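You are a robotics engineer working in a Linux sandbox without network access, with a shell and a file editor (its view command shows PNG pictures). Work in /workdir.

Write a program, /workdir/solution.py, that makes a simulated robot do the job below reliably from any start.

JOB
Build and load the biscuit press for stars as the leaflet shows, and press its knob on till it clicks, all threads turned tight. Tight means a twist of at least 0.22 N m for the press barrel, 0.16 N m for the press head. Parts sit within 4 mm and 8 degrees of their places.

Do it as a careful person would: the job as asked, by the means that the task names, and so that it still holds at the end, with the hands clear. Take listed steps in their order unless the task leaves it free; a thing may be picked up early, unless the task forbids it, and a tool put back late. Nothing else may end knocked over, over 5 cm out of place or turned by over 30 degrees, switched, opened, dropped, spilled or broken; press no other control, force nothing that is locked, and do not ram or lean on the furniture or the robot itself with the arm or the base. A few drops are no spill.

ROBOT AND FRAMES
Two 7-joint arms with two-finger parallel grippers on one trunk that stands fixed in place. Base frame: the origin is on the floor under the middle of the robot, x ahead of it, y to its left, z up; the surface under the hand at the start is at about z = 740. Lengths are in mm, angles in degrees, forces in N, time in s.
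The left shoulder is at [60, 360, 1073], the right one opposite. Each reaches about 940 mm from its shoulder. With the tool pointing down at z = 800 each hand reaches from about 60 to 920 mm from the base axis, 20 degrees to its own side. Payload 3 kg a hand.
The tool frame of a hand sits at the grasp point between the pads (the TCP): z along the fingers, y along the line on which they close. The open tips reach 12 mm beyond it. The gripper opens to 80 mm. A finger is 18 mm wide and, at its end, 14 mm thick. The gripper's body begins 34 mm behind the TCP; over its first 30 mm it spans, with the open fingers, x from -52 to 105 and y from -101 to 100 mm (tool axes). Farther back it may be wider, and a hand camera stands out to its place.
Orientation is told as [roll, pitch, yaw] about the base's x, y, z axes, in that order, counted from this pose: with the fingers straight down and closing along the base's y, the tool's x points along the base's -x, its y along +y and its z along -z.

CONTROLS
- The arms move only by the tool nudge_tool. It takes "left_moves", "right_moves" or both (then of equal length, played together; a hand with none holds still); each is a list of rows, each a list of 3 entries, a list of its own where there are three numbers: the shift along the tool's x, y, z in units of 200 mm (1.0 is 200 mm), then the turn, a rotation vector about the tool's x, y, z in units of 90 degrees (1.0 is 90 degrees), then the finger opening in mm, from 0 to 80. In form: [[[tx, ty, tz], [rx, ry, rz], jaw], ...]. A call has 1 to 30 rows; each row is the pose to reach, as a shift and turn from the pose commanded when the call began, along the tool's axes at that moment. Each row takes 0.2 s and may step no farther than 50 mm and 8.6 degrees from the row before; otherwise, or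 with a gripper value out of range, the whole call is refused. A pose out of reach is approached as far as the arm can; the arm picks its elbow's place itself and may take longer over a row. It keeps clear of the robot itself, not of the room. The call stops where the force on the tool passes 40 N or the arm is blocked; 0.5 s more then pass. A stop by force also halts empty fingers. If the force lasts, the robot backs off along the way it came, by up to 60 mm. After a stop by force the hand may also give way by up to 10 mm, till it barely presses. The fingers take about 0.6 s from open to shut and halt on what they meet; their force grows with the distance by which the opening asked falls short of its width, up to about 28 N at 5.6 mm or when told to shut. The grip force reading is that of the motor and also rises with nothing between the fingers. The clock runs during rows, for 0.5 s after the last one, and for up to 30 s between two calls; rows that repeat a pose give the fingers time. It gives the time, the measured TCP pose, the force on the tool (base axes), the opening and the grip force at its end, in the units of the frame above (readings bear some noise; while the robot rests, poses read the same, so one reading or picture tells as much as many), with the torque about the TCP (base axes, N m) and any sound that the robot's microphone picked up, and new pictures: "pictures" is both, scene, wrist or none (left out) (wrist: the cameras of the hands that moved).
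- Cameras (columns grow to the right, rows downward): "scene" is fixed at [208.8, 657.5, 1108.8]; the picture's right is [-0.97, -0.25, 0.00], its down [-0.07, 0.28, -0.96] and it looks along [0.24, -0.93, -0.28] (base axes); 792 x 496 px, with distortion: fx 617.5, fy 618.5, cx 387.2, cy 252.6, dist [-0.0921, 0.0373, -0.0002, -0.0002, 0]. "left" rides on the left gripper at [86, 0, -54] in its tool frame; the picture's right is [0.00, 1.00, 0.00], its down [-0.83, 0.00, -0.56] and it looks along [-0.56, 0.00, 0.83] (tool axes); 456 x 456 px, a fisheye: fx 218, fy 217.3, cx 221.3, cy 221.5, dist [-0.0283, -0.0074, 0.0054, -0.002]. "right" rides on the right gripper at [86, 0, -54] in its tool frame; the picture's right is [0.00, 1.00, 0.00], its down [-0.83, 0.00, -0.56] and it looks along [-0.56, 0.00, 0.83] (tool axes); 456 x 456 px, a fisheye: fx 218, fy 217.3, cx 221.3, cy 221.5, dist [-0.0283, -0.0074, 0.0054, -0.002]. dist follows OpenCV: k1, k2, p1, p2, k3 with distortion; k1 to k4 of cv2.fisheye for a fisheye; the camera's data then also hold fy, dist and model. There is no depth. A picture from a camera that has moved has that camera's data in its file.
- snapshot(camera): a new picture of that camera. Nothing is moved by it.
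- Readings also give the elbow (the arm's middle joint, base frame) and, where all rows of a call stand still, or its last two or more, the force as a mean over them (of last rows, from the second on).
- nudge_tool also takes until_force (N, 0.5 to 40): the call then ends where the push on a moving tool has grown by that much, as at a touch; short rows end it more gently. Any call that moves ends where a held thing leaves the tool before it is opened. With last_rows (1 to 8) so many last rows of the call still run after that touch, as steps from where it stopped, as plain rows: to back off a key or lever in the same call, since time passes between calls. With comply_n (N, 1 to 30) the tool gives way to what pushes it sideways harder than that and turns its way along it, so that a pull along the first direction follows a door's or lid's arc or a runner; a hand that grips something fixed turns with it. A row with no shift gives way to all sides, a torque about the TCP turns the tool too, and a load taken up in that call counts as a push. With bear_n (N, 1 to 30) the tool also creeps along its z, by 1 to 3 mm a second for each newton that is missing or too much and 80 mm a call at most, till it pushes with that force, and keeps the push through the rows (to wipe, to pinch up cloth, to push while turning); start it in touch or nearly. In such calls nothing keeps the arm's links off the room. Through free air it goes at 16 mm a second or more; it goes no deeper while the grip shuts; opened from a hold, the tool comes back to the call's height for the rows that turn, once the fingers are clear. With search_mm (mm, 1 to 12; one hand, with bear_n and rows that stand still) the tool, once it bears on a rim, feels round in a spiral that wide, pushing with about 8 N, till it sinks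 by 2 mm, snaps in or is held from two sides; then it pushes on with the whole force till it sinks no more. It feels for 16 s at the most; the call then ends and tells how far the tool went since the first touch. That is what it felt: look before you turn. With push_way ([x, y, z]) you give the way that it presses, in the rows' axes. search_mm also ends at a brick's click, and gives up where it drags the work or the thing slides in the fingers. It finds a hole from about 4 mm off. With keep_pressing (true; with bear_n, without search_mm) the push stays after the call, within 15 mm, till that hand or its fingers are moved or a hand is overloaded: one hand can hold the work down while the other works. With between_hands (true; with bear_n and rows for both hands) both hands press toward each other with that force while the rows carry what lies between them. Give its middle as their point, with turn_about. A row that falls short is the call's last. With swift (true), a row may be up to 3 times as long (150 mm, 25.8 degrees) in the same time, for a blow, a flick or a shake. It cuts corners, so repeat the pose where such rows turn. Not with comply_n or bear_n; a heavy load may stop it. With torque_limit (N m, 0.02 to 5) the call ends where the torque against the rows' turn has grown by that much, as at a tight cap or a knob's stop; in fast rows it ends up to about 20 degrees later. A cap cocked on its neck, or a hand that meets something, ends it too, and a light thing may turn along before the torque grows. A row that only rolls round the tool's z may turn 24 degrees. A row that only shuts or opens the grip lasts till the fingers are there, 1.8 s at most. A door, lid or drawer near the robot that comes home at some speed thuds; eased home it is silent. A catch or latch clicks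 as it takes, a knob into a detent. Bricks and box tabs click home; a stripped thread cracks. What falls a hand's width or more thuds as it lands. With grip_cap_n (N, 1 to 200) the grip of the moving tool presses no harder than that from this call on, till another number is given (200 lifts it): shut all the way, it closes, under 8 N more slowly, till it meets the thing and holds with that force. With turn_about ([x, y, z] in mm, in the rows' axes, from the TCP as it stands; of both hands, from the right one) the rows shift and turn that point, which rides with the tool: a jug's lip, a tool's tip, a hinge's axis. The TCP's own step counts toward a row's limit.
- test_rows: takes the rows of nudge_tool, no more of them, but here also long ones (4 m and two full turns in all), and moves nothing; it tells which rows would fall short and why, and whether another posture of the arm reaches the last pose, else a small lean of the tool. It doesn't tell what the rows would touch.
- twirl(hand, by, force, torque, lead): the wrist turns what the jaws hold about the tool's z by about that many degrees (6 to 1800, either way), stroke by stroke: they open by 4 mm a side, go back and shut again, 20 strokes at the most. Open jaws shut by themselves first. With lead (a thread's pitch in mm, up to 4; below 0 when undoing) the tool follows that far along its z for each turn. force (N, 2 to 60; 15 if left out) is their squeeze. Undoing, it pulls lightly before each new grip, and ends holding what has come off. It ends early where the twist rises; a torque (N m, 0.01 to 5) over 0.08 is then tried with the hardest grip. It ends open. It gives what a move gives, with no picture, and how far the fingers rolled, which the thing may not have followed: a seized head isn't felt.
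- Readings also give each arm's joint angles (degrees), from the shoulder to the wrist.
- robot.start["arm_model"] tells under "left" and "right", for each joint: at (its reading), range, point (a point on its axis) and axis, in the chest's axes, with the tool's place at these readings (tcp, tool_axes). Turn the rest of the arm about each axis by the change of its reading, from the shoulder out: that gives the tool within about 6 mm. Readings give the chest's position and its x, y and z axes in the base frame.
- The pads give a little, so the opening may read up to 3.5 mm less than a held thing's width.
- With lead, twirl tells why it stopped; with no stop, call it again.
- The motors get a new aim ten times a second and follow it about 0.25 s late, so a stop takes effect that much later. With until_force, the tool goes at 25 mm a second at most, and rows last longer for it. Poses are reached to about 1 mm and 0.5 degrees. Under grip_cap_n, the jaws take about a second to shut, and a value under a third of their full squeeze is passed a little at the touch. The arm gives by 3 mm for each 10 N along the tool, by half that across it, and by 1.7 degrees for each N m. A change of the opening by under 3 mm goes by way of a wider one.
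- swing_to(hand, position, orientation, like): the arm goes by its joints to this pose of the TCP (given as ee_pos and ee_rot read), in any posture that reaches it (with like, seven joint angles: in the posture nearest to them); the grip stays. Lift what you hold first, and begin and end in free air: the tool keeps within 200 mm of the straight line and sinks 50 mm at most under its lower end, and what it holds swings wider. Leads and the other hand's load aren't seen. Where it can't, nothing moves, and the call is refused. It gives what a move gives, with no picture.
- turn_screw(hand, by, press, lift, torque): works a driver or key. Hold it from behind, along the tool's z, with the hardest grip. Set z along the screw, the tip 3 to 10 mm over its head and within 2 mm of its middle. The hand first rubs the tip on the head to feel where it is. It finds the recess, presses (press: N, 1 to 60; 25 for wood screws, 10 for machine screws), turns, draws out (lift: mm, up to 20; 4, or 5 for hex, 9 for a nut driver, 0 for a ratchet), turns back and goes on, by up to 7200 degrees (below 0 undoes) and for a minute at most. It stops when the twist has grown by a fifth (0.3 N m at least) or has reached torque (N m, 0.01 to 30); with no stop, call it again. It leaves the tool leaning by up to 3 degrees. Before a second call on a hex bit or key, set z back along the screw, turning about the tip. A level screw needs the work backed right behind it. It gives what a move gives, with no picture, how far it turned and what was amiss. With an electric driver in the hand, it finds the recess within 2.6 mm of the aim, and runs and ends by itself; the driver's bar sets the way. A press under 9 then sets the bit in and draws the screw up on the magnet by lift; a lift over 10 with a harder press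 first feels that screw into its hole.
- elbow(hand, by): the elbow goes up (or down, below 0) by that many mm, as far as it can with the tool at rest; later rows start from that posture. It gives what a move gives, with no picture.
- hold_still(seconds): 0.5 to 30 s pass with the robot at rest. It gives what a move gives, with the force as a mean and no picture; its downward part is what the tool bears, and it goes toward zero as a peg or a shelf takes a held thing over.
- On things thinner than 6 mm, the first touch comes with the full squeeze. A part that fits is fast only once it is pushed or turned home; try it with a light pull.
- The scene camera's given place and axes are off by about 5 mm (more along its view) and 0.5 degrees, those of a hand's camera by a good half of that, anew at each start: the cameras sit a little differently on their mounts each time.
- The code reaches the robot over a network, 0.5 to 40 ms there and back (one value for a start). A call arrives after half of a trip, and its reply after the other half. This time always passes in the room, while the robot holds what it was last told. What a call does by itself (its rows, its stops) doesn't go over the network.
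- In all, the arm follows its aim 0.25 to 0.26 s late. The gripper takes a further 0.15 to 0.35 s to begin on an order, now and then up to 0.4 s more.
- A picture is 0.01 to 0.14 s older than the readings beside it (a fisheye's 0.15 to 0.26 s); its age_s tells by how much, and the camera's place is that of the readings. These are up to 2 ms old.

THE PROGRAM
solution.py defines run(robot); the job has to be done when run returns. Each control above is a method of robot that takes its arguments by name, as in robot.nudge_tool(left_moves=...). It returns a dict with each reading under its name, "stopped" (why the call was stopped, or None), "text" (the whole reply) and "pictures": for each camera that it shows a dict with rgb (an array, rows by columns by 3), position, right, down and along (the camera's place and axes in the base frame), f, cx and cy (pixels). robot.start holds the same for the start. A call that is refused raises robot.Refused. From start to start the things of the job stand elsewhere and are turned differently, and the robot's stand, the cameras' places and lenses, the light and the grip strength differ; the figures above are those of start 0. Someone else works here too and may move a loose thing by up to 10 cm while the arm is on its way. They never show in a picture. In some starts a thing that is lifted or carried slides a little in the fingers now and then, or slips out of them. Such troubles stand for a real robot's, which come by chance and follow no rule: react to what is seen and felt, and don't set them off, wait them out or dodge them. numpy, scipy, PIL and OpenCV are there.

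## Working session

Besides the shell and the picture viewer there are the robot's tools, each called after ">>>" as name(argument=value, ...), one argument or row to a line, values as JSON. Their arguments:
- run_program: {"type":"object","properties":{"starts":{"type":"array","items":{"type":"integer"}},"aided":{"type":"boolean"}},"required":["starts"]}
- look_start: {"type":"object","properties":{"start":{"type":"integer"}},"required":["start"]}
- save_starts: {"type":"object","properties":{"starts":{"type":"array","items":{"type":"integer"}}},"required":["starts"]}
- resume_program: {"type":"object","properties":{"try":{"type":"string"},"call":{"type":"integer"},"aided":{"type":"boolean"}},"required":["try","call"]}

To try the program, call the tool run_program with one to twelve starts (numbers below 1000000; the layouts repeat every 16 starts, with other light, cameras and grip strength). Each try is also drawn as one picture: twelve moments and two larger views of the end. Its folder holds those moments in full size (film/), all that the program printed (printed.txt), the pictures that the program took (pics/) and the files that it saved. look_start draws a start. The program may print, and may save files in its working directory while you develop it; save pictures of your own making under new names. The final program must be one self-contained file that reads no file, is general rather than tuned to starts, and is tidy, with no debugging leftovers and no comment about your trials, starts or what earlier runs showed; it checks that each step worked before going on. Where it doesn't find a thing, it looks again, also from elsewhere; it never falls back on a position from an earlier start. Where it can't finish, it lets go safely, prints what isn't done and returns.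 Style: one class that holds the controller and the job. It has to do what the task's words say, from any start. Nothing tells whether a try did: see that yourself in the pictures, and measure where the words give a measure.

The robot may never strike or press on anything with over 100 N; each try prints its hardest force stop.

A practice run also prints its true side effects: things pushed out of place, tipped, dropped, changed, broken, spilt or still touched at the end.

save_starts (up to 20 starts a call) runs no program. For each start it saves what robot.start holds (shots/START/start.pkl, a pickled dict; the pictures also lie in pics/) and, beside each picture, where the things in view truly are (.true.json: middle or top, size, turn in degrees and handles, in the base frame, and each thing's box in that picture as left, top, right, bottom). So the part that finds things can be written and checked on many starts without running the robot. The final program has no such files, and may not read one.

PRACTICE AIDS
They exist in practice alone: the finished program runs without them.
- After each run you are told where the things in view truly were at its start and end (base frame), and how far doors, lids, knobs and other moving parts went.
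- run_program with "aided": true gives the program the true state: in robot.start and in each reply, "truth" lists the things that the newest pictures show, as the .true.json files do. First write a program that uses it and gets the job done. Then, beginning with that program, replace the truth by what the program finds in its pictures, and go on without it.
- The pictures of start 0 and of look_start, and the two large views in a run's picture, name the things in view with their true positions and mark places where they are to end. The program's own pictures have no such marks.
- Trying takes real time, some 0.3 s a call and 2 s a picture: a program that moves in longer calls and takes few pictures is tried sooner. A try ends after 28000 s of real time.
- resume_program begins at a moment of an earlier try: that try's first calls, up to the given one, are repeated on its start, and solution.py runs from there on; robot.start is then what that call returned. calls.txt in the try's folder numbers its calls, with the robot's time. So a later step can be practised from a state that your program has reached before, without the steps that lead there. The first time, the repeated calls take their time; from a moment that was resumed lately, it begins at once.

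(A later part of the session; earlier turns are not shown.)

```bash
cd /workdir && cat src/20_vis.py src/22_find.py
```

```text
    # ------------------------------------------------------------ pictures

    def read_picture(self, hand, picture, position, axes, width):
        """A view: the picture, its camera, each pixel's share of each hue and the pixels free of the hand."""
        rgb = cv2.GaussianBlur(picture['rgb'].astype(np.float32), (0, 0), 0.6)
        log = np.log(rgb + 4)
        hue, light = np.dstack([log[..., 0] - log[..., 1], log[..., 1] - log[..., 2]]), log.mean(2)
        view = Record(hand=hand, picture=picture, rgb=rgb, position=position, axes=axes)
        self.place_camera(view)
        view.free = self.free_pixels(view, width)
        if hand not in self.wood:
            seen = hue[(view.free > 0) & (hue[..., 0] > 0.05) & (light > 3.3)]
            self.wood[hand] = np.array([np.median(seen[:, 0]), np.percentile(seen[:, 1], 75)])
            for _ in range(5):
                self.wood[hand] = np.median(seen[np.linalg.norm(seen - self.wood[hand], axis=1) < 0.08], 0)
        far = ((hue[:, :, None] - self.wood[hand] - np.array(list(HUES.values()))) ** 2).sum(-1).astype(np.float32)
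        share = np.exp((far.min(-1, keepdims=True) - far) / 0.025)
        view.hues = dict(zip(HUES, np.moveaxis(share / share.sum(-1, keepdims=True), -1, 0)))
        ground = (far[..., :2].min(-1) < 0.008) & (view.free > 0)
        usual = np.median(light[ground if ground.sum() > 300 else view.free > 0])
        dark = np.clip((usual - light - 0.4) / 0.25, 0, 1)
        view.hues['dark'] = view.hues['pale'] * dark
        view.hues['pale'] = view.hues['pale'] * (1 - dark)
        view.hues['ground'] = ground.astype(np.float32)
        return view

    def place_camera(self, view):
        """Correct the given camera pose by what is known of the camera's seat on its mount."""
        given = np.array([view.picture[key] for key in ('right', 'down', 'along')], float).T
        view.eye = np.array(view.picture['position'], float) + given @ self.mount[view.hand][:3]
        view.frame = given @ self.turn(self.mount[view.hand][3:])

    @staticmethod
    def project(view, points):
        q, lens = (points - view.eye) @ view.frame, view.picture
        radius = np.maximum(np.hypot(q[..., 0], q[..., 1]), 1e-9)
        off = np.minimum(np.arctan2(radius, q[..., 2]), 1.5)
        scale = off * np.polyval([*lens['dist'][::-1], 1], off * off) / radius
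        return np.stack([lens['f'] * q[..., 0] * scale + lens['cx'], lens['fy'] * q[..., 1] * scale + lens['cy']], -1)

    @staticmethod
    def sample(image, pixels):
        grid = pixels.reshape(len(pixels), -1, 2).astype(np.float32)
        return cv2.remap(image, grid, None, cv2.INTER_LINEAR).reshape(pixels.shape[:-1] + image.shape[2:])

    def mask(self, view, solids):
        """1 where a picture is clear of some solids, else 0."""
        hidden = np.zeros(view.rgb.shape[:2], np.uint8)
        for solid in solids:
            pixels = self.project(view, self.surface_points([solid], 30))
            cv2.fillConvexPoly(hidden, cv2.convexHull(pixels.round().astype(np.int32)), 1)
        return 1 - cv2.dilate(hidden, np.ones((7, 7))).astype(np.float32)

    def free_pixels(self, view, width):
        free = self.mask(view, self.placed(self.finger_solids(width), view.position, view.axes))
        rows, columns = np.indices(free.shape)
        palm = self.project(view, view.position + np.linspace([19, -130, -33], [19, 130, -33], 27) @ view.axes.T)
        inside = np.hypot(columns - view.picture['cx'], rows - view.picture['cy']) < len(free) / 2 - 12
        return free * inside * (rows < np.interp(columns, *palm.T) - 4)

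    def finger_solids(self, width):
        return [self.box([-thick, side * (width / 2 + inner), back], [thick, side * (width / 2 + outer), front])
                for side in (-1, 1)
                for thick, inner, outer, back, front in ((9, 0, 14, -10, 12), (10, 2, 21, -20, -8),
                                                         (11, 6, 28, -36, -18))]

    def outline(self, part, eye, spacing):
        """Points on the edges that a part shows to a camera, their outward normals, and which are on its contour."""
        shape, foot = SHAPES[part.name], self.along(part, 0)
        near = self.unit(np.cross(np.cross(part.axis, eye - foot) + 1e-6, part.axis))
        frame = np.array([near, np.cross(part.axis, near), part.axis])
        eye = frame @ (eye - foot)
        marks = []  # azimuth, radius, height, the end it is on, rounding, piece
        for index, (radius, bottom, top, edge) in enumerate(shape.pieces):
            radius, bottom, top = radius - edge, bottom + edge, top - edge
            graze = np.arccos(radius / max(eye[0], radius))
            round_ = np.linspace(-np.pi, np.pi, int(6.3 * radius / spacing) + 4, endpoint=False)
            for height, end in ((bottom, -1), (top, 1)):
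                shown = (np.abs(round_) > graze) == (end * (eye[2] - height) > 0)
                marks += [(azimuth, radius, height, end, edge, index) for azimuth in round_[shown]]
            count = int((top - bottom) * eye[0] / np.linalg.norm(eye) / spacing) if graze else 0
            marks += [(way * graze, radius, height, 0, edge, index)
                      for way in (-1, 1) for height in np.linspace(bottom, top, count + 2)[1:-1]]
        for radius, height, end in shape.rims:
            if end * (eye[2] - height) >= 0:
                round_ = np.linspace(-np.pi, np.pi, int(6.3 * radius / spacing) + 4, endpoint=False)
                marks += [(azimuth, radius, height, 1e-3, 0, -1) for azimuth in round_]
        azimuth, radius, height, end, edge, piece = np.array(marks).T
        out = np.stack([np.cos(azimuth), np.sin(azimuth), 0 * azimuth], 1)
        points = radius[:, None] * out + height[:, None] * UP
        ray = self.unit(points - eye)
        normals = self.unit(np.cross(np.where(end[:, None] == 0, UP, np.cross(UP, out)), ray))
        normals *= np.sign(np.sum(normals * (out + end[:, None] * UP), 1, keepdims=True))
        points += edge[:, None] * normals
        shown = np.ones(len(points), bool)
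        for index, (radius, bottom, top, edge) in enumerate(shape.pieces if len(shape.pieces) > 1 else ()):
            levels = np.linspace(bottom + edge / 2, top - edge / 2, int(top - bottom) // 3 + 2)
            slope = ray[:, :2] / np.copysign(np.maximum(np.abs(ray[:, 2:]), 0.1), ray[:, 2:])
            passing = points[:, None, :2] + slope[:, None] * (levels - points[:, 2:])[..., None]
            shown &= (piece == index) | (piece < 0) | (np.linalg.norm(passing, axis=-1).min(1) > radius + 0.5)
        return foot + points[shown] @ frame, normals[shown] @ frame, piece[shown] >= 0

    def evidence(self, view, name):
        """How much each pixel looks like the part."""
        if name not in view.hues:
            view.hues[name] = sum(view.hues[hue] for hue in SHAPES[name].hues)
        return view.hues[name]

    def edges(self, part, view, reach):
        """Outline points and normals, the shift in mm to the picture's edge within reach pixels, and a weight."""
        points, normals, contour = self.outline(part, view.eye, 2.0)
        pixel = np.linalg.norm(points - view.eye, axis=1) / view.picture['f']
        steps = np.arange(-reach - 3, reach + 3.1, 0.5)
        pixels = self.project(view, points[:, None] + normals[:, None] * (pixel[:, None] * steps)[..., None])
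        rgb, like = self.sample(view.rgb, pixels), self.sample(self.evidence(view, part.name), pixels)
        own = self.unit((rgb * like[..., None] ** 2).sum((0, 1)))
        change = (rgb[:, 2:] - rgb[:, :-2])[:, 4:-4] / np.sqrt(rgb.mean((1, 2)) + 10)[:, None, None]
        slope = np.linalg.norm(change - 0.85 * (change @ own)[..., None] * own, axis=-1)
        contrast = np.clip(like[:, :-10] + like[:, 2:-8] - like[:, 8:-2] - like[:, 10:], 0, 2) / 2
        liking = np.sqrt(slope) * (0.2 + contrast) * np.exp(-0.5 * (steps[5:-5] / reach) ** 2)
        peak = (slope[:, 1:-1] >= slope[:, :-2]) & (slope[:, 1:-1] > slope[:, 2:])
        best, rows = (liking[:, 1:-1] * peak).argmax(1) + 1, np.arange(len(points))
        before, top, after = (slope[rows, best + k] for k in (-1, 0, 1))
        shift = steps[5:-5][best] + 0.25 * np.clip((after - before) / np.maximum(2 * top - before - after, 1e-6), -1, 1)
        seen = self.sample(view.free, pixels[:, len(steps) // 2]) > 0.99
        weight = peak.any(1) * np.clip(top / 0.5, 0, 1) * np.where(contour, 0.2 + 0.8 * contrast[rows, best], 1)
        return Record(points=points[seen], normals=normals[seen], shift=(shift * pixel)[seen],
                      pixel=pixel[seen], weight=weight[seen])

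    def fit(self, parts, views, play, lean, frame=np.eye(3), reaches=(6, 4, 3, 2, 2), mounts=False):
        """Move parts (and, if asked, the camera mounts) till their outlines lie on the pictures' edges.

        play and lean tell how far they may shift along the frame's axes and tilt about them.
        """
        first = [self.part(part.name, part.centre, part.axis) for part in parts]
        parts = [self.part(part.name, part.centre, part.axis) for part in parts]
        size = 6 * len(parts) + 12
        stiff = np.r_[np.tile(np.r_[np.ones(3) * play, np.ones(3) * lean], len(parts)), np.tile([3] * 3 + [0.4] * 3, 2)] ** -2.0
        for reach in reaches:
            rows, shifts, weights = [], [], []
            for (index, part), view in product(enumerate(parts), views):
                edge = self.edges(part, view, reach)
                row, at = np.zeros((len(edge.shift), size)), size - 9 - 3 * HANDS[view.hand]
                row[:, 6 * index:6 * index + 3] = edge.normals @ frame
                row[:, 6 * index + 3:6 * index + 6] = np.radians(np.cross(edge.points - part.centre, edge.normals)) @ frame
                if mounts:
                    row[:, at:at + 3] = -edge.normals @ view.frame
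                    row[:, at + 3:at + 6] = -np.radians(np.cross(edge.points - view.eye, edge.normals)) @ view.frame
                rows.append(row / edge.pixel[:, None])
                shifts.append(edge.shift / edge.pixel)
                weights.append(edge.weight)
            owner = np.repeat(np.repeat(np.arange(len(parts)), len(views)), [len(row) for row in rows])
            rows, shifts, weights = np.concatenate(rows), np.concatenate(shifts), np.concatenate(weights)
            gone = np.concatenate([np.r_[(new.centre - old.centre) @ frame, self.swing(old.axis, new.axis) @ frame]
                                   for old, new in zip(first, parts)] + [self.mount[hand] for hand in HANDS])
            step = np.zeros(size)
            for scale in (reach / 2, reach / 3, reach / 4):
                trust = weights / (1 + ((shifts - rows @ step) / scale) ** 2) ** 2
                step = np.linalg.solve((rows.T * trust) @ rows + np.diag(stiff), (rows.T * trust) @ shifts - stiff * gone)
            for index, part in enumerate(parts):
                part.centre = part.centre + frame @ step[6 * index:6 * index + 3]
                part.axis = self.turn(frame @ step[6 * index + 3:6 * index + 6]) @ part.axis
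                mine = owner == index
                part.support = np.sum((weights * np.exp(-((shifts - rows @ step) / 0.8) ** 2))[mine])
                part.match = part.support / (mine.sum() + 10)
            if mounts:
                for hand, change in zip(HANDS, step[-12:].reshape(2, 6)):
                    self.mount[hand] = self.mount[hand] + change
                for view in views:
                    self.place_camera(view)
        return parts

    # ------------------------------------------------------------ finding things

    def chart(self, views, images, height, grid=GRID):
        """The mean of some images over a level plane, near views counting most."""
        points = np.dstack([grid, np.full(grid.shape[:2], height)])
        total = weights = 1e-3
        for view, image in zip(views, images):
            pixels = self.project(view, points)
            weight = self.sample(view.free, pixels) * (300 / np.linalg.norm(points - view.eye, axis=-1)) ** 2
            total, weights = total + weight * self.sample(image, pixels), weights + weight
        return (total - 1e-3) / weights

    def map_room(self, views):
        """Find the table with the walls along it, the boards and the leaflet."""
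        def patches(hue, height):
            mask = ndimage.binary_opening(self.chart(views, [view.hues[hue] for view in views], height) > 0.6, np.ones((3, 3)))
            labels, count = ndimage.label(mask)
            return sorted((GRID[labels == k + 1] for k in range(count)), key=len, reverse=True)

        table = np.concatenate([patch for patch in patches('ground', TABLE) if len(patch) * CELL ** 2 > 2e4])
        self.table = low, high = np.percentile(table, [0.05, 99.95], axis=0)
        self.room += [self.box([-2000, -2000, 0], [2000, low[1], 3000]), self.box([high[0], -2000, 0], [3000, 2000, 3000])]
        for patch in patches('teal', BOARD):
            if len(patch) * CELL ** 2 > 1e4:
                centre, size, yaw = cv2.minAreaRect(patch.astype(np.float32))
                half = np.array(size) / 2 + CELL
                self.room.append(self.box([*-half, TABLE], [*half, BOARD], self.turn(yaw * UP), [*centre, 0]))

        paper = self.chart(views, [view.hues['pale'] + view.hues['dark'] for view in views], TABLE)
        cells = np.stack(np.meshgrid(*[np.arange(-70, 71) * CELL] * 2, [0], indexing='ij'), -1)[:, :, 0]
        found = []
        for yaw in range(-30, 31, 2):
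            deep, wide = np.abs(cells @ self.turn(yaw * UP) - [15, 0, 0]).T[:2].swapaxes(1, 2)
            inside = (deep < 15) & (wide < LEAFLET.width / 2)
            around = ~inside & (np.abs((cells @ self.turn(yaw * UP))[..., 0]) < 30) & (wide < LEAFLET.width / 2 + 30)
            score = cv2.filter2D(paper, -1, inside / inside.sum() - around / around.sum())
            score[((GRID < low) | (GRID > high - [100, 0])).any(-1)] = 0
            found.append((score.max(), yaw, GRID.reshape(-1, 2)[score.argmax()]))
        score, yaw, foot = max(found, key=lambda entry: entry[0])
        if score > 0.4:
            frame, foot, side = self.turn(yaw * UP), np.array([*foot, TABLE]), LEAFLET.width / 2 + 5
            self.leaflet = [self.box([-2, -side, 0], [12, side, LEAFLET.length], frame @ self.turn([0, LEAFLET.lean, 0]), foot),
                            self.box([0, -side, 0], [220, side, 3], frame, foot)]
            self.room += self.leaflet
        return score

    def together(self, name):
        """The names of a part and, if it is the press's foot, of all that is on or in it."""
        if name != self.base or name not in self.parts:
            return [name]
        return [part.name for part in self.parts.values() if np.linalg.norm((part.centre - self.parts[name].centre)[:2]) < 20]

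    def rivals(self, name):
        """The solids of all the other parts."""
        own = self.together(name)
        return [solid for part in self.parts.values() if part.name not in own for solid in self.solids(part)]

    def seeds(self, name, views, near):
        """Places on the table where the pictures show a spot of the part's colour."""
        wanted = ((GRID > self.table[0] + [10, 40]) & (GRID < self.table[1] - 40)).all(-1)
        if near is not None:
            wanted &= np.linalg.norm(GRID - near[:2], axis=-1) < 160
        if not wanted.any():
            return []
        window = ndimage.find_objects(ndimage.binary_dilation(wanted, iterations=12).astype(int))[0]
        grid, radius = GRID[window], max(piece[0] for piece in SHAPES[name].pieces)
        points = np.dstack([grid, np.full(grid.shape[:2], TABLE + 15)])
        chart = self.chart(views, [self.evidence(view, name) * self.mask(view, self.leaflet) for view in views], TABLE + 18, grid)
        unwanted = ~wanted[window] | (self.distance(self.leaflet, points) < 20) | (self.distance(self.rivals(name), points) < 5)
        chart[unwanted] = 0
        disc = cv2.getStructuringElement(cv2.MORPH_ELLIPSE, (2 * int(radius / CELL) + 1,) * 2)
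        chart = cv2.filter2D(chart, -1, disc / disc.sum()) - 0.7 * cv2.blur(chart, (25, 25))
        peaks = (chart == ndimage.maximum_filter(chart, 13)) & (chart > 0.04) & ~unwanted
        return grid[peaks][np.argsort(-chart[peaks])][:6]

    def resting(self, name, place):
        """The ways in which a part can rest on the table at a place."""
        for tilt in SHAPES[name].tilts:
            for azimuth in range(0, 180 if self.two_ended(name) else 360, 15 if self.length(name) > 50 else 45):
                part = self.part(name, [*place, 0], self.turn(tilt * self.level(azimuth)) @ UP)
                yield self.part(name, [*place, TABLE - self.lowest(part)], part.axis)
                if tilt % 180 == 0:
                    break

    @staticmethod
    def two_ended(name):
        return len(SHAPES[name].pieces) == 1 and name != 'ring'

    def slide(self, part, views, offsets):
        """The offset at which the part's colour ends best at its outline, and how well."""
        total, count = 0, 10
        for view in views:
            points, normals, _ = self.outline(part, view.eye, 5.0)
            points = np.concatenate([points - 2.5 * normals, points + 3.5 * normals])
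            pixels = self.project(view, points)
            slopes = np.stack([self.project(view, points + axis) - pixels for axis in np.eye(3)], 1)
            pixels = pixels + (offsets @ slopes.swapaxes(0, 1).reshape(3, -1)).reshape(len(offsets), -1, 2)
            inner, outer = np.split(self.sample(self.evidence(view, part.name), pixels), 2, 1)
            free = np.minimum(*np.split(self.sample(view.free, pixels), 2, 1))
            total, count = total + ((inner - outer) * free).sum(1), count + free.sum(1)
        best = np.argmax(total / count)
        return (total / count)[best], self.part(part.name, part.centre + offsets[best], part.axis)

    def nearest_views(self, views, point, count):
        seeing = [view for view in views if self.sample(view.free, self.project(view, point[None]))[0] > 0.5]
        return sorted(seeing, key=lambda view: np.linalg.norm(view.eye - point))[:count]

    def search(self, name, views, near=None):
        """The best match for a loose part in some views, or None if none is good."""
        span = np.arange(-1, 1.01, 0.1) * max(20, self.length(name) / 2.6)
        grounds = np.array([TABLE, BOARD, DISC_RACK][:2 + ('disc' in name)])
        offsets, guesses = np.array(list(product(span, span, grounds - TABLE))), []
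        for place in self.seeds(name, views, near):
            seeing = self.nearest_views(views, np.array([*place, TABLE + 20]), 4)
            if len(seeing) > 1:
                guesses += [self.slide(part, seeing, offsets) + (seeing,) for part in self.resting(name, place)]
        found = []
        for _, guess, seeing in sorted(guesses, key=lambda entry: -entry[0]):
            if len(found) < 6 and all(np.linalg.norm(guess.centre - old.centre) > 12 or self.angle(guess.axis, old.axis) > 40
                                      for old, _ in found) and self.distance(self.rivals(name) + self.leaflet, guess.centre) > 8:
                found.append((guess, self.fit([guess], seeing, (10, 10, 5), 10, reaches=(4, 3, 2, 2))[0]))
        for _, part in found:
            gap = self.distance(self.room, self.surface_points(self.solids(part), 5)).min()
            part.match *= 0.5 + 0.5 * np.exp(-(gap / 8) ** 2) if gap < 0 or 'disc' not in name else 1
        return max((part for _, part in found if part.match > 0.24), key=lambda part: part.match, default=None)
```

```bash
cd /workdir && cat src/30_arm.py src/40_look.py
```

```text
    # ------------------------------------------------------------ the arms' shape and reach

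    def body_solids(self):
        """The hand without its fingers, in tool axes."""
        return [self.box([-19, -101, -60], [19, 101, -34]), self.box([-28, -101, -105], [28, 101, -60]),
                self.box([-52, -17, -84], [-28, 17, -44]), self.box([-30, 0, -150], [30, 90, -105]),
                self.box([-15, -14, -14], [15, 14, 14], self.turn([0, 50, 0]), [88, 0, -67]),
                self.box([-32, -9, -6], [32, 9, 6], self.turn([0, -23, 0]), [52, 0, -84])]

    @staticmethod
    def surface_points(solids, spacing):
        points = []
        for centre, frame, size, _ in solids:
            half = size if len(size) == 3 else size[[0, 0, 1]]
            grid = np.array(list(product(*(np.linspace(-1, 1, int(2 * h / spacing) + 2) for h in half))))
            grid = grid[np.abs(grid).max(1) == 1]
            if len(size) == 2:
                grid[:, :2] *= (np.abs(grid[:, :2]).max(1) / np.maximum(np.hypot(*grid[:, :2].T), 1e-9))[:, None]
            points.append(centre + grid * half @ frame.T)
        return np.concatenate(points)

    def posture(self, hand, position, axes):
        """Elbow, wrist and the least margin to a joint's end (about in degrees) with the elbow up."""
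        mirror = np.array([1, -HANDS[hand], 1])
        shoulder, tool = np.array([60, -360, 1073]), axes * mirror[:, None] * mirror
        flange = position * mirror - 207 * tool[..., 2]
        crank = self.unit(shoulder + 300 * UP - flange)
        for _ in range(5):
            wrist = flange + 88 * crank
            span = np.linalg.norm(wrist - shoulder, axis=-1, keepdims=True)
            way = (wrist - shoulder) / span
            hinge = self.unit(np.cross(UP, way))
            foot = np.clip((327 ** 2 - 393 ** 2 + span ** 2) / (2 * span), -327, 327)
            elbow = shoulder + foot * way + np.sqrt(327 ** 2 - foot ** 2) * np.cross(way, hinge)
            forearm = self.unit(wrist - elbow)
            forearm = self.unit(forearm + 0.215 * np.cross(hinge, forearm))
            pivot = self.unit(np.cross(forearm, tool[..., 2]))
            crank = np.cross(pivot, tool[..., 2])
        bend = self.angle(forearm, tool[..., 2])
        spin = np.degrees(np.arctan2(-np.sum(crank * tool[..., 1], -1), np.sum(crank * tool[..., 0], -1)))
        margin = np.min([164 - self.angle(hinge, pivot), 164 - np.abs((spin + 225) % 360 - 180), 170 - bend,
                         2 * (bend - 8), 716 - span[..., 0], span[..., 0] - 230], 0)
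        return elbow * mirror, wrist * mirror, margin

    def limbs(self, hand, position, axes):
        """Balls (centres, radii) that fill the arm from the hand to the elbow."""
        elbow, wrist, _ = self.posture(hand, position, axes)
        flange = position - np.outer([150, 180, 210, 240], axes[:, 2])
        return np.concatenate([flange, np.linspace(wrist, elbow, 8)]), np.array([50] * 4 + [62] * 8)

    def obstacles(self, hand, but=()):
        """The room, the parts and the other arm."""
        solids = self.room + [solid for name, part in self.parts.items() if name not in but
                              for solid in self.solids(part)]
        other = self.other(hand)
        if other not in but:
            solids = solids + self.arm_solids(other, *self.pose(other), self.reading(other, 'width'))
        return solids

    def arm_solids(self, hand, position, axes, width):
        balls = [(centre, np.eye(3), np.full(3, radius), radius) for centre, radius in zip(*self.limbs(hand, position, axes))]
        return balls + self.placed(self.body_solids() + self.finger_solids(width), position, axes)

    def gaps(self, hand, poses, width, solids, load=None):
        """The least gap between each solid and the arm, with its load, over some poses."""
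        shape = [self.body_points, self.surface_points(self.finger_solids(width), 7)]
        shape = np.concatenate(shape + ([self.surface_points(self.solids(load), 10)] if load else []))
        least = np.full(len(solids), np.inf)
        for position, axes in poses:
            centres, radii = self.limbs(hand, position, axes)
            points = position + shape @ axes.T
            for index, solid in enumerate(solids):
                gap = self.distance([solid], np.r_[centres, [position - 60 * axes[:, 2]]]) - np.r_[radii, 200]
                near = self.distance([solid], points).min() if gap[-1] < 40 else gap[-1]
                least[index] = min(least[index], gap[:-1].min(), near)
        return least

    def clearance(self, hand, poses, width, solids, load=None):
        return self.gaps(hand, poses, width, solids, load).min()

    def margin(self, hand, poses):
        return self.posture(hand, np.array([p for p, _ in poses]), np.array([a for _, a in poses]))[2].min()

    # ------------------------------------------------------------ moving

    @staticmethod
    def other(hand):
        return 'left' if hand == 'right' else 'right'

    def reading(self, hand, what):
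        return np.array(self.state[f'{hand}_{what}'], float)

    def pose(self, hand):
        axes = Rotation.from_euler('xyz', self.reading(hand, 'ee_rot'), degrees=True).as_matrix()
        return self.reading(hand, 'ee_pos'), axes @ TOOL_DOWN

    def line(self, start, end, step=40.0, long_way=False):
        """Poses from one pose to another, with the fingers' tilt and their spin changing evenly."""
        tilts = [self.swing(-UP, axes[:, 2]) for _, axes in (start, end)]
        flat = [self.turn(-tilt) @ axes for tilt, (_, axes) in zip(tilts, (start, end))]
        spin = Rotation.from_matrix(flat[1] @ flat[0].T).as_rotvec(degrees=True)[2]
        spin -= long_way * np.copysign(360, spin)
        count = 1 + int(max(np.linalg.norm(end[0] - start[0]) / step, (abs(spin) + np.linalg.norm(tilts[1] - tilts[0])) / 8))
        return [(start[0] + (end[0] - start[0]) * t,
                 self.turn(tilts[0] + (tilts[1] - tilts[0]) * t) @ self.turn(spin * t * UP) @ flat[0])
                for t in np.arange(1, count + 1) / count]

    def rows(self, hand, poses):
        position, axes = self.pose(hand)
        return {hand + '_moves': [[(axes.T @ (p - position) / 200).tolist(),
                                   (Rotation.from_matrix(axes.T @ a).as_rotvec(degrees=True) / 90).tolist(),
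                                   float(self.jaws[hand])] for p, a in poses]}

    def nudge(self, hand, poses, **options):
        """Play some poses. Returns whether a touch or twist that was asked for ended them early."""
        for first in range(0, len(poses), 20):
            batch = poses[first:first + 20]
            if first:
                batch = self.line(self.pose(hand), batch[0]) + batch[1:]
            self.state = self.robot.nudge_tool(**self.rows(hand, batch), **options)
            if self.held[hand] and self.reading(hand, 'width') < 4:
                name, self.held[hand] = self.held[hand].name, None
                raise LookupError(f'the {name} slipped out of the fingers')
            if self.state['stopped'] and not options.keys() & {'until_force', 'torque_limit'}:
                raise LookupError(f'the {hand} arm was stopped: {self.state["stopped"]}')
            if self.state['stopped']:
                return True
        return False

    def move(self, hand, position, axes=None, step=40.0, **options):
        start = self.pose(hand)
        return self.nudge(hand, self.line(start, (position, start[1] if axes is None else axes), step), **options)

    def shift(self, hand, offset, step=40.0, **options):
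        return self.move(hand, self.pose(hand)[0] + offset, None, step, **options)

    def settle(self, hand, position, axes, within=0.4):
        """Close in on a pose until the readings agree with it."""
        for _ in range(5):
            now = self.pose(hand)
            if np.linalg.norm(now[0] - position) < within and self.angle(now[1].T, axes.T).max() < 0.5:
                break
            self.move(hand, now[0] + 0.85 * (position - now[0]), axes, 15)

    def set_jaws(self, hand, opening):
        self.jaws[hand] = opening
        self.nudge(hand, [self.pose(hand)] * 2)

    def route(self, hand, goal, but=()):
        """Poses that lead to a goal by the lowest way that is clear of everything."""
        start, solids = self.pose(hand), self.obstacles(hand, but)
        width, load = max(self.reading(hand, 'width'), self.jaws[hand]), self.held[hand]
        ends = min(self.clearance(hand, [pose], width, solids, load) for pose in (start, goal))
        ways = []
        for height in np.arange(min(start[0][2], goal[0][2]), 1110, 25):
            rise, fall = (((*position[:2], max(height, position[2])) + 0 * UP, axes) for position, axes in (start, goal))
            middle = (rise[0] + fall[0]) / 2
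            upright = [(middle, self.turn(self.swing(axes[:, 2], -UP)) @ axes) for axes in (start[1], goal[1])]
            across = [self.line(rise, fall, long_way=long_way) for long_way in (False, True)]
            across += [self.line(rise, via) + self.line(via, fall, long_way=long_way)
                       for via in upright[:1] for long_way in (False, True)]
            across = max(across, key=lambda poses: min(self.margin(hand, poses), 25) - 0.2 * len(poses))
            gap = self.clearance(hand, across[:-1] or across, width, solids, load)
            ways.append((min(gap, 20) + min(self.margin(hand, across), 5), rise, across, fall))
            if gap >= 20 and self.margin(hand, across) >= 5:
                break
        _, rise, across, fall = max(ways, key=lambda way: way[0])
        if self.clearance(hand, across, width, solids, load) < min(ends, 8) - 1:
            raise LookupError(f'the {hand} arm has no clear way')
        return self.line(start, rise, 30) + across + self.line(fall, goal, 30)

    def travel(self, hand, position, axes, but=()):
        """Go to a pose through free air, and keep the elbow up on the way."""
        poses = self.route(hand, (np.array(position, float), axes), but)
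        for first in range(0, len(poses), 12):
            batch = poses[first:first + 12]
            self.nudge(hand, self.line(self.pose(hand), batch[0]) + batch[1:])
            self.raise_elbow(hand)

    def raise_elbow(self, hand):
        sag = self.posture(hand, *self.pose(hand))[0][2] - self.reading(hand, 'elbow')[2]
        if sag > 25:
            self.state = self.robot.elbow(hand=hand, by=float(sag))

    def park(self, hand):
        if self.reading(hand, 'ee_pos')[1] * HANDS[hand] < 310 or self.reading(hand, 'ee_pos')[2] < 1000:
            self.travel(hand, [400, 340 * HANDS[hand], 1030], TOOL_DOWN)

    def look(self, hand):
        """A view from a hand's camera. What the hand holds is masked; view.load is a view without that mask."""
        self.nudge(hand, [self.pose(hand)], pictures='wrist')
        view = self.read_picture(hand, self.state['pictures'][hand], *self.pose(hand), self.reading(hand, 'width'))
        other = self.other(hand)
        if np.linalg.norm(self.pose(other)[0] - view.position) < 200:
            solids = self.body_solids() + self.finger_solids(self.reading(other, 'width'))
            view.free = view.free * self.mask(view, self.placed(solids, *self.pose(other)))
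        if self.held[hand]:
            view.load = Record(**vars(view))
            view.free = view.free * self.mask(view, self.solids(self.moved(self.held[hand], *self.pose(hand))))
        return view

    # ------------------------------------------------------------ looking

    def survey(self):
        """Views of the whole table from above."""
        views = []
        for hand, side in HANDS.items():
            self.park(self.other(hand))
            for x, y in ((430, 330), (660, 330), (660, 90), (430, 90)):
                self.travel(hand, [x, y * side, 1000 + 50 * bool(self.held[hand] or self.base == 'body')], TOOL_DOWN)
                views.append(self.look(hand))
        return views

    def bearing(self, hand, point):
        """The azimuth of a point as seen from a shoulder."""
        return np.degrees(np.arctan2(point[1] - 360 * HANDS[hand], point[0] - 60))

    def look_at(self, hand, point, offset, swivel=0, tilt=0):
        """A view with the point at about an offset in tool axes, from the nearest pose that is clear and in reach."""
        self.park(self.other(hand))
        solids, home = self.obstacles(hand), 180 + self.bearing(hand, point)
        changes = product((0, 30, -30, 60, -60), (0, -20, 20, -35), (0, 30, 60, 100, 150))
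        for more, lean, back in sorted(changes, key=lambda change: np.abs(change) @ [1, 2.5, 1]):
            axes = self.aim(home - HANDS[hand] * (swivel + more), tilt + lean)
            pose = point - axes @ (offset + back * UP), axes
            if self.margin(hand, [pose]) > 12 and self.clearance(hand, [pose], OPEN, solids, self.held[hand]) > 20:
                self.travel(hand, *pose)
                return self.look(hand)
        raise LookupError(f'the {hand} hand has no place to look from')

    def close_views(self, hand, part, height=55):
        top = np.array([*part.centre[:2], 2 * part.centre[2] - self.lowest(part)])
        return [self.look_at(hand, top, (25, side, height)) for side in (-45, 45)]

    def shows(self, view, part):
        """How well a view bears out a part's pose."""
        return self.fit([part], [view], 1, 1, reaches=(3, 2))[0].match

    def note(self, part):
        """Remember where a part is. What is on the press goes with its foot."""
        for name in self.together(part.name):
            if name != part.name:
                self.parts[name].centre[:2] += (part.centre - self.parts[part.name].centre)[:2]
        self.parts[part.name] = part
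        return part

    def sight_press(self, views):
        """Correct the press's place by its topmost outer part. Returns whether that was seen."""
        guide = self.parts[next(name for name in ('head', 'barrel', self.base) if name in self.together(self.base))]
        guide = self.standing(guide.name, guide.centre, self.lowest(guide))
        seen = self.fit([guide], views, (3, 3, 0.01), 0.01, reaches=(5, 4, 3, 2, 2))[0]
        print('       sight', guide.name, seen.centre - guide.centre, round(seen.match, 2))
        if seen.match > 0.17:
            self.note(self.standing(self.base, seen.centre, self.ground(seen.centre)))
        return seen.match > 0.17

    def nearest_hand(self, point):
        return 'left' if point[1] > 30 else 'right'

    def locate(self, name, hand=None):
        """Find a part by two close views: where it was last seen, else from higher up, else anywhere on the table."""
        misses = 0
        for _ in range(7):
            if name not in self.parts or misses == 2:
                found, misses = self.search(name, self.survey()), 0
                if not found:
                    continue
                self.note(found)
            old = self.parts[name]
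            views = self.close_views(hand or self.nearest_hand(old.centre), old, 150 if misses else 55)
            part = self.search(name, views, old.centre)
            if part:
                self.note(part)
                steady = min(self.shows(view, part) for view in views) > 0.5 * part.match
                if steady and not misses and np.linalg.norm(part.centre - old.centre) < 30:
                    self.check_neighbours(part, views)
                    return part, views
            misses = 0 if part else misses + 1
        raise RuntimeError(f'the {name} is nowhere to be seen')

    def check_neighbours(self, part, views):
        """Look for the things round a part again if they aren't where they were."""
        inside = set(self.together(self.base)) - {self.base}
        for name, other in list(self.parts.items()):
            if name != part.name and name not in inside and np.linalg.norm(other.centre - part.centre) < 260:
                if self.fit([other], views, 3, 3, reaches=(4, 3, 2))[0].match < 0.2:
                    found = self.search(name, views, other.centre)
                    if found and found.match > 0.35:
                        self.note(found)

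    def take_stock(self):
        """Map the room, find the parts, and learn from the coloured ones how the cameras sit on their mounts."""
        views = self.survey()
        self.map_room(views)
        self.find_all(views)
        for hand, side in HANDS.items():
            for _ in range(3):
                mark = min(self.marks(), key=lambda part: np.linalg.norm(part.centre[:2] - [500, 150 * side]))
                close = [self.look_at(hand, mark.centre, *way) for way in
                         (((0, -40, 130), 0, 25), ((10, 30, 100), -80, 20), ((20, 0, 70), 0, 0),
                          ((40, -30, 110), 80, -20), ((10, 0, 100), 160, 20))]
                marks = self.fit(self.marks(), views + close, 10, 5, reaches=(8, 6, 4, 3, 2, 2), mounts=True)
                self.parts.update((part.name, part) for part in marks)
                if min(self.shows(view, self.parts[mark.name]) for view in close) > 0.3:
                    views += close
                    break
                self.locate(mark.name, hand)
        self.find_all(views[:8], [part.name for part in marks])

    def marks(self):
        return [part for name, part in self.parts.items() if not {'pale', 'dark'} & set(SHAPES[name].hues)]

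    def find_all(self, views, known=()):
        for name in SHAPES:
            found = name != 'body' and name not in known and self.search(name, views)
            if found:
                self.note(found)
```

```bash
cd /workdir && cat src/50_grip.py src/60_screw.py
```

```text
    # ------------------------------------------------------------ planning grips

    def gripped(self, name, height, depth, slant):
        """A part in tool axes, as it sits in a grip."""
        axis = self.turn([0, -slant, 0]) @ -UP
        return self.part(name, depth * UP + (self.length(name) / 2 - height) * axis, axis)

    def grip_width(self, load):
        """The widest piece of a part that lies between the pads."""
        pads = np.array(list(product((-8, 0, 8), [0], (-8, 0, 11))))
        heights = (pads - self.along(load, 0)) @ load.axis
        return 2 * max((radius for radius, bottom, top, _ in SHAPES[load.name].pieces
                        if bottom < heights.max() and top > heights.min()), default=0)

    def holding(self, load, part, azimuth):
        """The pose at which a hand's load is where a part is."""
        upright = self.turn(self.swing(TOOL_DOWN @ load.axis, UP)) @ TOOL_DOWN
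        axes = self.turn(self.swing(UP, part.axis)) @ self.turn((azimuth + 180) * UP) @ upright
        return part.centre - axes @ load.centre, axes

    def best_hold(self, hand, load, part, width, solids, above=40, azimuths=range(0, 360, 10)):
        """The best pose to hold a part in, with room to come and go, and its cost."""
        home = self.aim(180 + self.bearing(hand, part.centre), 0)
        ranked, best = [], Record(cost=np.inf)
        for azimuth in azimuths:
            position, axes = self.holding(load, part, azimuth)
            way = [(position + offset, axes) for offset in (0, -22 * axes[:, 2], -50 * axes[:, 2], above * UP)]
            margin = self.margin(hand, way) if position[2] - 200 * axes[2, 2] > TABLE + 50 else 0
            if margin > 10:
                ranked.append((max(35 - margin, 0) + 0.03 * self.angle(axes[:, 1], home[:, 1]), azimuth, way))
        for cost, azimuth, way in sorted(ranked, key=lambda entry: entry[0]):
            if cost < best.cost and self.clearance(hand, way[:1], width, solids) > 0.5:
                gaps = self.gaps(hand, way, width, solids)
                cost += 40 * np.exp(-gaps / 6).sum()
                if gaps.min() > 0.5 and cost < best.cost:
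                    best = Record(cost=cost, hand=hand, load=load, part=part, width=width, azimuth=azimuth)
        return best

    def plan_pick(self, part, onward, near_hand):
        """The best grip on a part from which the hand can go on; onward(hand, load) gives the cost of that."""
        shape, best = SHAPES[part.name], Record(cost=np.inf)
        ends = [part] + [self.part(part.name, part.centre, -part.axis)] * self.two_ended(part.name)
        options = [(8 * rank + 0.2 * abs(slant - shape.slant) + 5 * (hand != near_hand), hand, grip, slant, end)
                   for (rank, grip), slant, hand, end in product(enumerate(shape.grips), range(-165, 181, 15), HANDS, ends)
                   if abs(self.angle(end.axis, UP) - abs(slant)) < 62 and (slant % 180 == 0 or 'disc' not in part.name)]
        for cost, hand, grip, slant, end in sorted(options, key=lambda option: option[0]):
            if cost >= best.cost:
                break
            load, solids = self.gripped(part.name, *grip, slant), self.obstacles(hand, HANDS)
            holds = [self.best_hold(hand, load, end, min(self.grip_width(load) + room, OPEN), solids) for room in (22, 12)]
            hold = min(holds, key=lambda hold: hold.cost)
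            if cost + hold.cost < best.cost:
                hold.cost += cost + onward(hand, load)
                best = min(best, hold, key=lambda hold: hold.cost)
        return best

    def in_press(self, name, height):
        """A part on the press's axis, with its foot at a height over the press's."""
        base = self.parts[self.base]
        return self.standing(name, base.centre, self.ground(base.centre) + height)

    def plan_insert(self, hand, load):
        seat = SEATS[load.name]
        solids = self.obstacles(hand, [load.name, *HANDS])
        return self.best_hold(hand, load, self.in_press(load.name, seat.entered + 0.5), self.grip_width(load) + 12,
                              solids, seat.mouth - seat.entered + 25)

    def ground(self, place):
        """The height of what lies under a place."""
        return BOARD if self.distance(self.room, np.array([*place[:2], BOARD - 2])) < 0 else TABLE

    def free_places(self, name, near):
        """Places on the bare table with room round them, the best first."""
        places = GRID[::5, ::5].reshape(-1, 2)
        places = places[((places > self.table[0] + 70) & (places < self.table[1] - 70)).all(1)]
        points = np.c_[places, np.full(len(places), TABLE + 8)]
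        room = np.minimum(self.distance(self.rivals(name), points) - 15, self.distance(self.room[1:], points))
        cost = np.linalg.norm(places - near[:2], axis=1) - 3 * np.minimum(room, 70)
        return [places[index] for index in np.argsort(cost) if room[index] > 40]

    def plan_rest(self, hand, load):
        """Where and how to set a load down: upright if it can be, in reach of both hands."""
        solids = self.obstacles(hand, [load.name, *HANDS])
        for tilt in SHAPES[load.name].tilts:
            for place in self.free_places(load.name, np.array([500, 0]))[:12:4]:
                parts = [part for part in self.resting(load.name, place) if abs(self.angle(part.axis, UP) - tilt) < 1]
                for part in parts[::max(len(parts) // 4, 1)]:
                    hold = self.best_hold(hand, load, part, self.grip_width(load) + 12, solids)
                    if hold.cost < np.inf:
                        hold.cost += 2 * tilt
                        return hold
        return Record(cost=np.inf)

    # ------------------------------------------------------------ handling

    def grasp(self, hold, views=()):
        """Come in along the fingers, with a last look on the way, and shut them on a part."""
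        hand, load, part = hold.hand, hold.load, hold.part
        position, axes = self.holding(load, part, hold.azimuth)
        self.jaws[hand] = hold.width
        self.travel(hand, position - 50 * axes[:, 2], axes)
        view = self.look(hand)
        play, lean = ((3, 3, 0.01), 0.01) if part.axis[2] == 1 else (3, 3)
        part = self.fit([part], [*views, view], play, lean, reaches=(5, 3, 2, 2))[0]
        if self.shows(view, part) < 0.15:
            raise LookupError(f'the {part.name} is no longer where it was')
        position, axes = self.holding(load, part, hold.azimuth)
        self.settle(hand, position - 50 * axes[:, 2], axes, 1.5)
        if self.move(hand, position - 2 * axes[:, 2], axes, 5, until_force=5):
            raise LookupError(f'the fingers met something on the way to the {part.name}')
        self.settle(hand, position, axes)
        position, axes = self.pose(hand)
        self.set_jaws(hand, SHUT)
        if not -4 < self.reading(hand, 'width') - self.grip_width(load) < 2:
            raise LookupError(f'the fingers did not get hold of the {part.name}')
        found = self.relative(part, position, axes)
        return self.part(part.name, found.centre * [1, 0, 1], found.axis * [1, 0, 1])

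    def steady(self, part):
        """A part that is seen to stand upright on a level support does so exactly."""
        foot = self.lowest(part)
        supports = [self.ground(part.centre)] + [DISC_RACK] * ('disc' in part.name)
        level = min(supports, key=lambda height: abs(height - foot))
        axis = part.axis * (np.sign(part.axis[2]) if self.two_ended(part.name) else 1)
        if self.angle(axis, UP) < 7 and abs(self.along(self.part(part.name, part.centre), 0)[2] - level) < 3:
            return self.standing(part.name, part.centre, level)
        return part

    def lift(self, hold, views=()):
        self.park(self.other(hold.hand))
        self.held[hold.hand] = self.grasp(hold, views)
        self.last_seen = self.parts.pop(hold.part.name)
        self.look(hold.hand)
        self.shift(hold.hand, 30 * UP, 10)

    def check_load(self, hand, view):
        """See whether the load has slid in the fingers."""
        load = self.held[hand]
        seen = self.fit([self.moved(load, view.position, view.axes)], [view.load], (8, 0.3, 8), (1, 10, 1), view.axes,
                        (10, 8, 6, 4, 3, 2, 2))[0]
        slid = self.relative(seen, view.position, view.axes)
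        if seen.match > 0.2 and (np.linalg.norm(slid.centre - load.centre) > 2 or self.angle(slid.axis, load.axis) > 3):
            self.held[hand] = self.part(load.name, slid.centre * [1, 0, 1], slid.axis * [1, 0, 1])

    def lower(self, hand, part, azimuth, force=3):
        """Lower the load towards where a part is until it touches. Returns the height of its foot."""
        self.move(hand, *self.holding(self.held[hand], part, azimuth), 1.5, until_force=force)
        return self.along(self.moved(self.held[hand], *self.pose(hand)), 0)[2]

    def release(self, hand):
        """Open the fingers a little and draw them back."""
        if self.held[hand]:
            self.parts[self.held[hand].name] = self.moved(self.held[hand], *self.pose(hand))
        self.held[hand] = None
        self.set_jaws(hand, min(self.reading(hand, 'width') + 13, OPEN))
        self.shift(hand, -50 * self.pose(hand)[1][:, 2], 10)

    def set_down(self, hand, hold=None):
        self.check_load(hand, self.look(hand))
        hold = hold or self.plan_rest(hand, self.held[hand])
        if hold.cost == np.inf:
            raise RuntimeError(f'there is no place to set the {self.held[hand].name} down')
        position, axes = self.holding(self.held[hand], hold.part, hold.azimuth)
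        self.travel(hand, position + 20 * UP, axes)
        self.check_load(hand, self.look(hand))
        position, axes = self.holding(self.held[hand], hold.part, hold.azimuth)
        self.settle(hand, position + 10 * UP, axes)
        self.move(hand, position - 8 * UP, axes, 1.5, until_force=3)
        self.release(hand)

    def insert(self, hand):
        """Lower the load into its seat, feeling for the opening if it lands on the rim."""
        name, seat = self.held[hand].name, SEATS[self.held[hand].name]
        hold = self.hover(hand)
        floor = self.ground(hold.part.centre)
        landed = floor + seat.mouth + 2
        self.move(hand, *self.holding(self.held[hand], self.in_press(name, seat.mouth + 25), hold.azimuth))
        offsets = [0 * UP] + [radius * self.level(azimuth) for radius, count in ((1.1, 6), (2.2, 12))
                              for azimuth in np.arange(count) * 360 / count]
        for offset in offsets:
            place = hold.part.centre + offset
            self.settle(hand, *self.holding(self.held[hand], self.standing(name, place, landed + 2), hold.azimuth), 0.3)
            landed = self.lower(hand, self.standing(name, place, floor + seat.rest - 4), hold.azimuth)
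            if landed < floor + seat.entered:
                return
            self.shift(hand, 3 * UP)
        self.shift(hand, (floor + seat.mouth + 20 - landed) * UP, 10)
        raise LookupError(f'the {name} does not go in')

    def hover(self, hand):
        """Hold the load over the press and look at both, until neither has moved."""
        name, seat = self.held[hand].name, SEATS[self.held[hand].name]
        for _ in range(4):
            hold, load = self.plan_insert(hand, self.held[hand]), self.held[hand]
            if hold.cost == np.inf:
                break
            position, axes = self.holding(load, self.in_press(name, seat.mouth + 25), hold.azimuth)
            ahead = (position + axes @ CAMERA - hold.part.centre) @ self.level(hold.azimuth)
            self.travel(hand, position - (abs(ahead) < 65) * (ahead + 65) * self.level(hold.azimuth), axes)
            view = self.look(hand)
            self.check_load(hand, view)
            if not self.sight_press([view]):
                self.note(self.steady(self.locate(self.base, hand)[0]))
            elif self.held[hand] is load:
                hold.part = self.in_press(name, seat.rest)
                return hold
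        raise LookupError(f'the {name} cannot be lined up with the press')

    # ------------------------------------------------------------ screwing

    def sweep(self, load, part, solids):
        """The widest range of azimuths through which the right hand can turn a part."""
        width, first, best = self.grip_width(load) + 14, None, (0, 0)
        for azimuth in np.arange(20, 380, 5) + self.bearing('right', part.centre):
            pose = self.holding(load, part, azimuth)
            free = self.margin('right', [pose]) > 18 and self.clearance('right', [pose], width, solids) > 2
            first = (azimuth if first is None else first) if free else None
            if free and azimuth - first > best[1] - best[0]:
                best = first, azimuth
        spare = max(best[1] - best[0] - 130, 0) / 2
        return best[0] + spare, best[1] - spare

    def plan_brace(self, body, height, solids):
        """A level grip of the left hand round the press."""
        holds = (self.best_hold('left', self.gripped('body', height, 4, slant), body, OPEN, solids, 0, (-85, -75))
                 for slant in (88, 75))
        return min(holds, key=lambda hold: hold.cost)

    def workplace(self):
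        """The nearest place where the press can stand while one hand holds it and the other turns its head."""
        here = self.parts[self.base].centre
        solids = self.room + [solid for name in ('knob', 'cross disc', 'bar disc') if name in self.parts
                              for solid in self.solids(self.parts[name])]
        roomy = self.distance(self.rivals(self.base) + self.room[1:], np.array([*here[:2], TABLE + 8])) > 40
        for place in [here[:2]] * int(roomy) + self.free_places(self.base, here)[:150]:
            body = self.standing('body', place, TABLE)
            brace = self.plan_brace(body, 82, solids)
            if brace.cost < 25:
                arm = self.arm_solids('left', *self.holding(brace.load, body, brace.azimuth), 50)
                low, high = self.sweep(self.turning_grip('head'), self.standing('head', place, TABLE + 112), solids + arm)
                if high - low >= 60:
                    return body
        raise RuntimeError('there is no room to work on the press')

    def turning_grip(self, name):
        return self.gripped(name, *SHAPES[name].grips[0], 43 * (name == 'head'))

    def azimuth(self, near):
        """The right hand's azimuth, told in the turn nearest to another."""
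        across = self.pose('right')[1][:, 1]
        return near + (np.degrees(np.arctan2(across[1], across[0])) + 270 - near) % 360 - 180

    def twist(self):
        """The clockwise twist between the hands: the lesser of what the two wrists feel."""
        return min(-side * self.reading(hand, 'moment')[2] for hand, side in HANDS.items())

    def stroke(self, part, start, end, step, **options):
        """Turn what the right hand grips along the thread. Returns how far it went."""
        load = self.relative(part, *self.pose('right'))
        angles = np.linspace(0, start - end, int(np.ceil((start - end) / step)) + 1)[1:]
        self.nudge('right', [(part.centre - PITCH * angle / 360 * UP - spin @ self.pose('right')[1] @ load.centre,
                              spin @ self.pose('right')[1]) for angle in angles for spin in [self.turn(-angle * UP)]],
                   **options)
        return start - self.azimuth(end)

    def regrip(self, load, part, azimuth):
        """Open the right hand, take it round the part to an azimuth and shut it again."""
        carried, self.held['right'] = self.held['right'], None
        self.set_jaws('right', min(self.grip_width(load) + 14, OPEN))
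        start = self.azimuth(azimuth - 90)
        way = [self.holding(load, part, between) for between in np.linspace(start, azimuth, int(abs(azimuth - start) / 7) + 2)]
        self.nudge('right', self.line(self.pose('right'), way[0]) + way[1:])
        self.settle('right', *way[-1], 0.6)
        self.set_jaws('right', SHUT)
        self.held['right'] = carried
        if not -4 < self.reading('right', 'width') - self.grip_width(load) < 2:
            raise LookupError(f'the fingers lost the {part.name}')

    def take_to_turn(self, part, views=()):
        """Grip a part of the press with the right hand at the start of a stroke. Returns the strokes' range."""
        load = self.turning_grip(part.name)
        low, high = self.sweep(load, part, self.obstacles('right'))
        if high - low < 30:
            raise LookupError(f'there is no room to turn the {part.name}')
        width = min(self.grip_width(load) + 20, OPEN)
        self.grasp(Record(hand='right', load=load, part=part, width=width, azimuth=high), views)
        return low, high

    def run_down(self, barrel):
        """Screw the barrel into the ring, which the table holds still while the hand presses on it."""
        low, high = self.take_to_turn(barrel)
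        turned = 0
        while turned < 760:
            if turned:
                self.regrip(self.turning_grip('barrel'), barrel, high)
            self.bear(10)
            turned += self.stroke(barrel, high, low, 8)
            barrel = self.in_press('barrel', max(SEATS['barrel'].rest - PITCH * turned / 360, SEATS['barrel'].home))

    def bear(self, force):
        for _ in range(5):
            missing = force - self.reading('right', 'contact_force')[2]
            if missing < 1.5:
                break
            self.shift('right', -min(0.4 * missing, 3) * UP)

    def tighten(self, part, twist, low, high, push, seated):
        """Turn a part with the right hand, against the left, until it is tight. Returns how far it turned.

        Long strokes end where the twist rises; from there it goes on by small steps.
        """
        turned, steps = 0, 12 * seated
        for _ in range(120):
            if self.azimuth((low + high) / 2) < low + 4:
                self.regrip(self.turning_grip(part.name), part, high)
                self.bear(push)
            now = self.azimuth((low + high) / 2)
            if steps or self.twist() > 0.12:
                angle, steps = self.stroke(part, now, now - 1.5, 1), max(steps - 1, 0)
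                if self.twist() >= twist:
                    return turned + angle
            else:
                angle = self.stroke(part, now, low, 4, torque_limit=0.14)
                steps = 8 * bool(self.state['stopped'])
            turned += angle
            part.centre[2] -= PITCH * angle / 360
            if turned > 1000:
                break
        raise LookupError(f'the {part.name} does not get tight')
```

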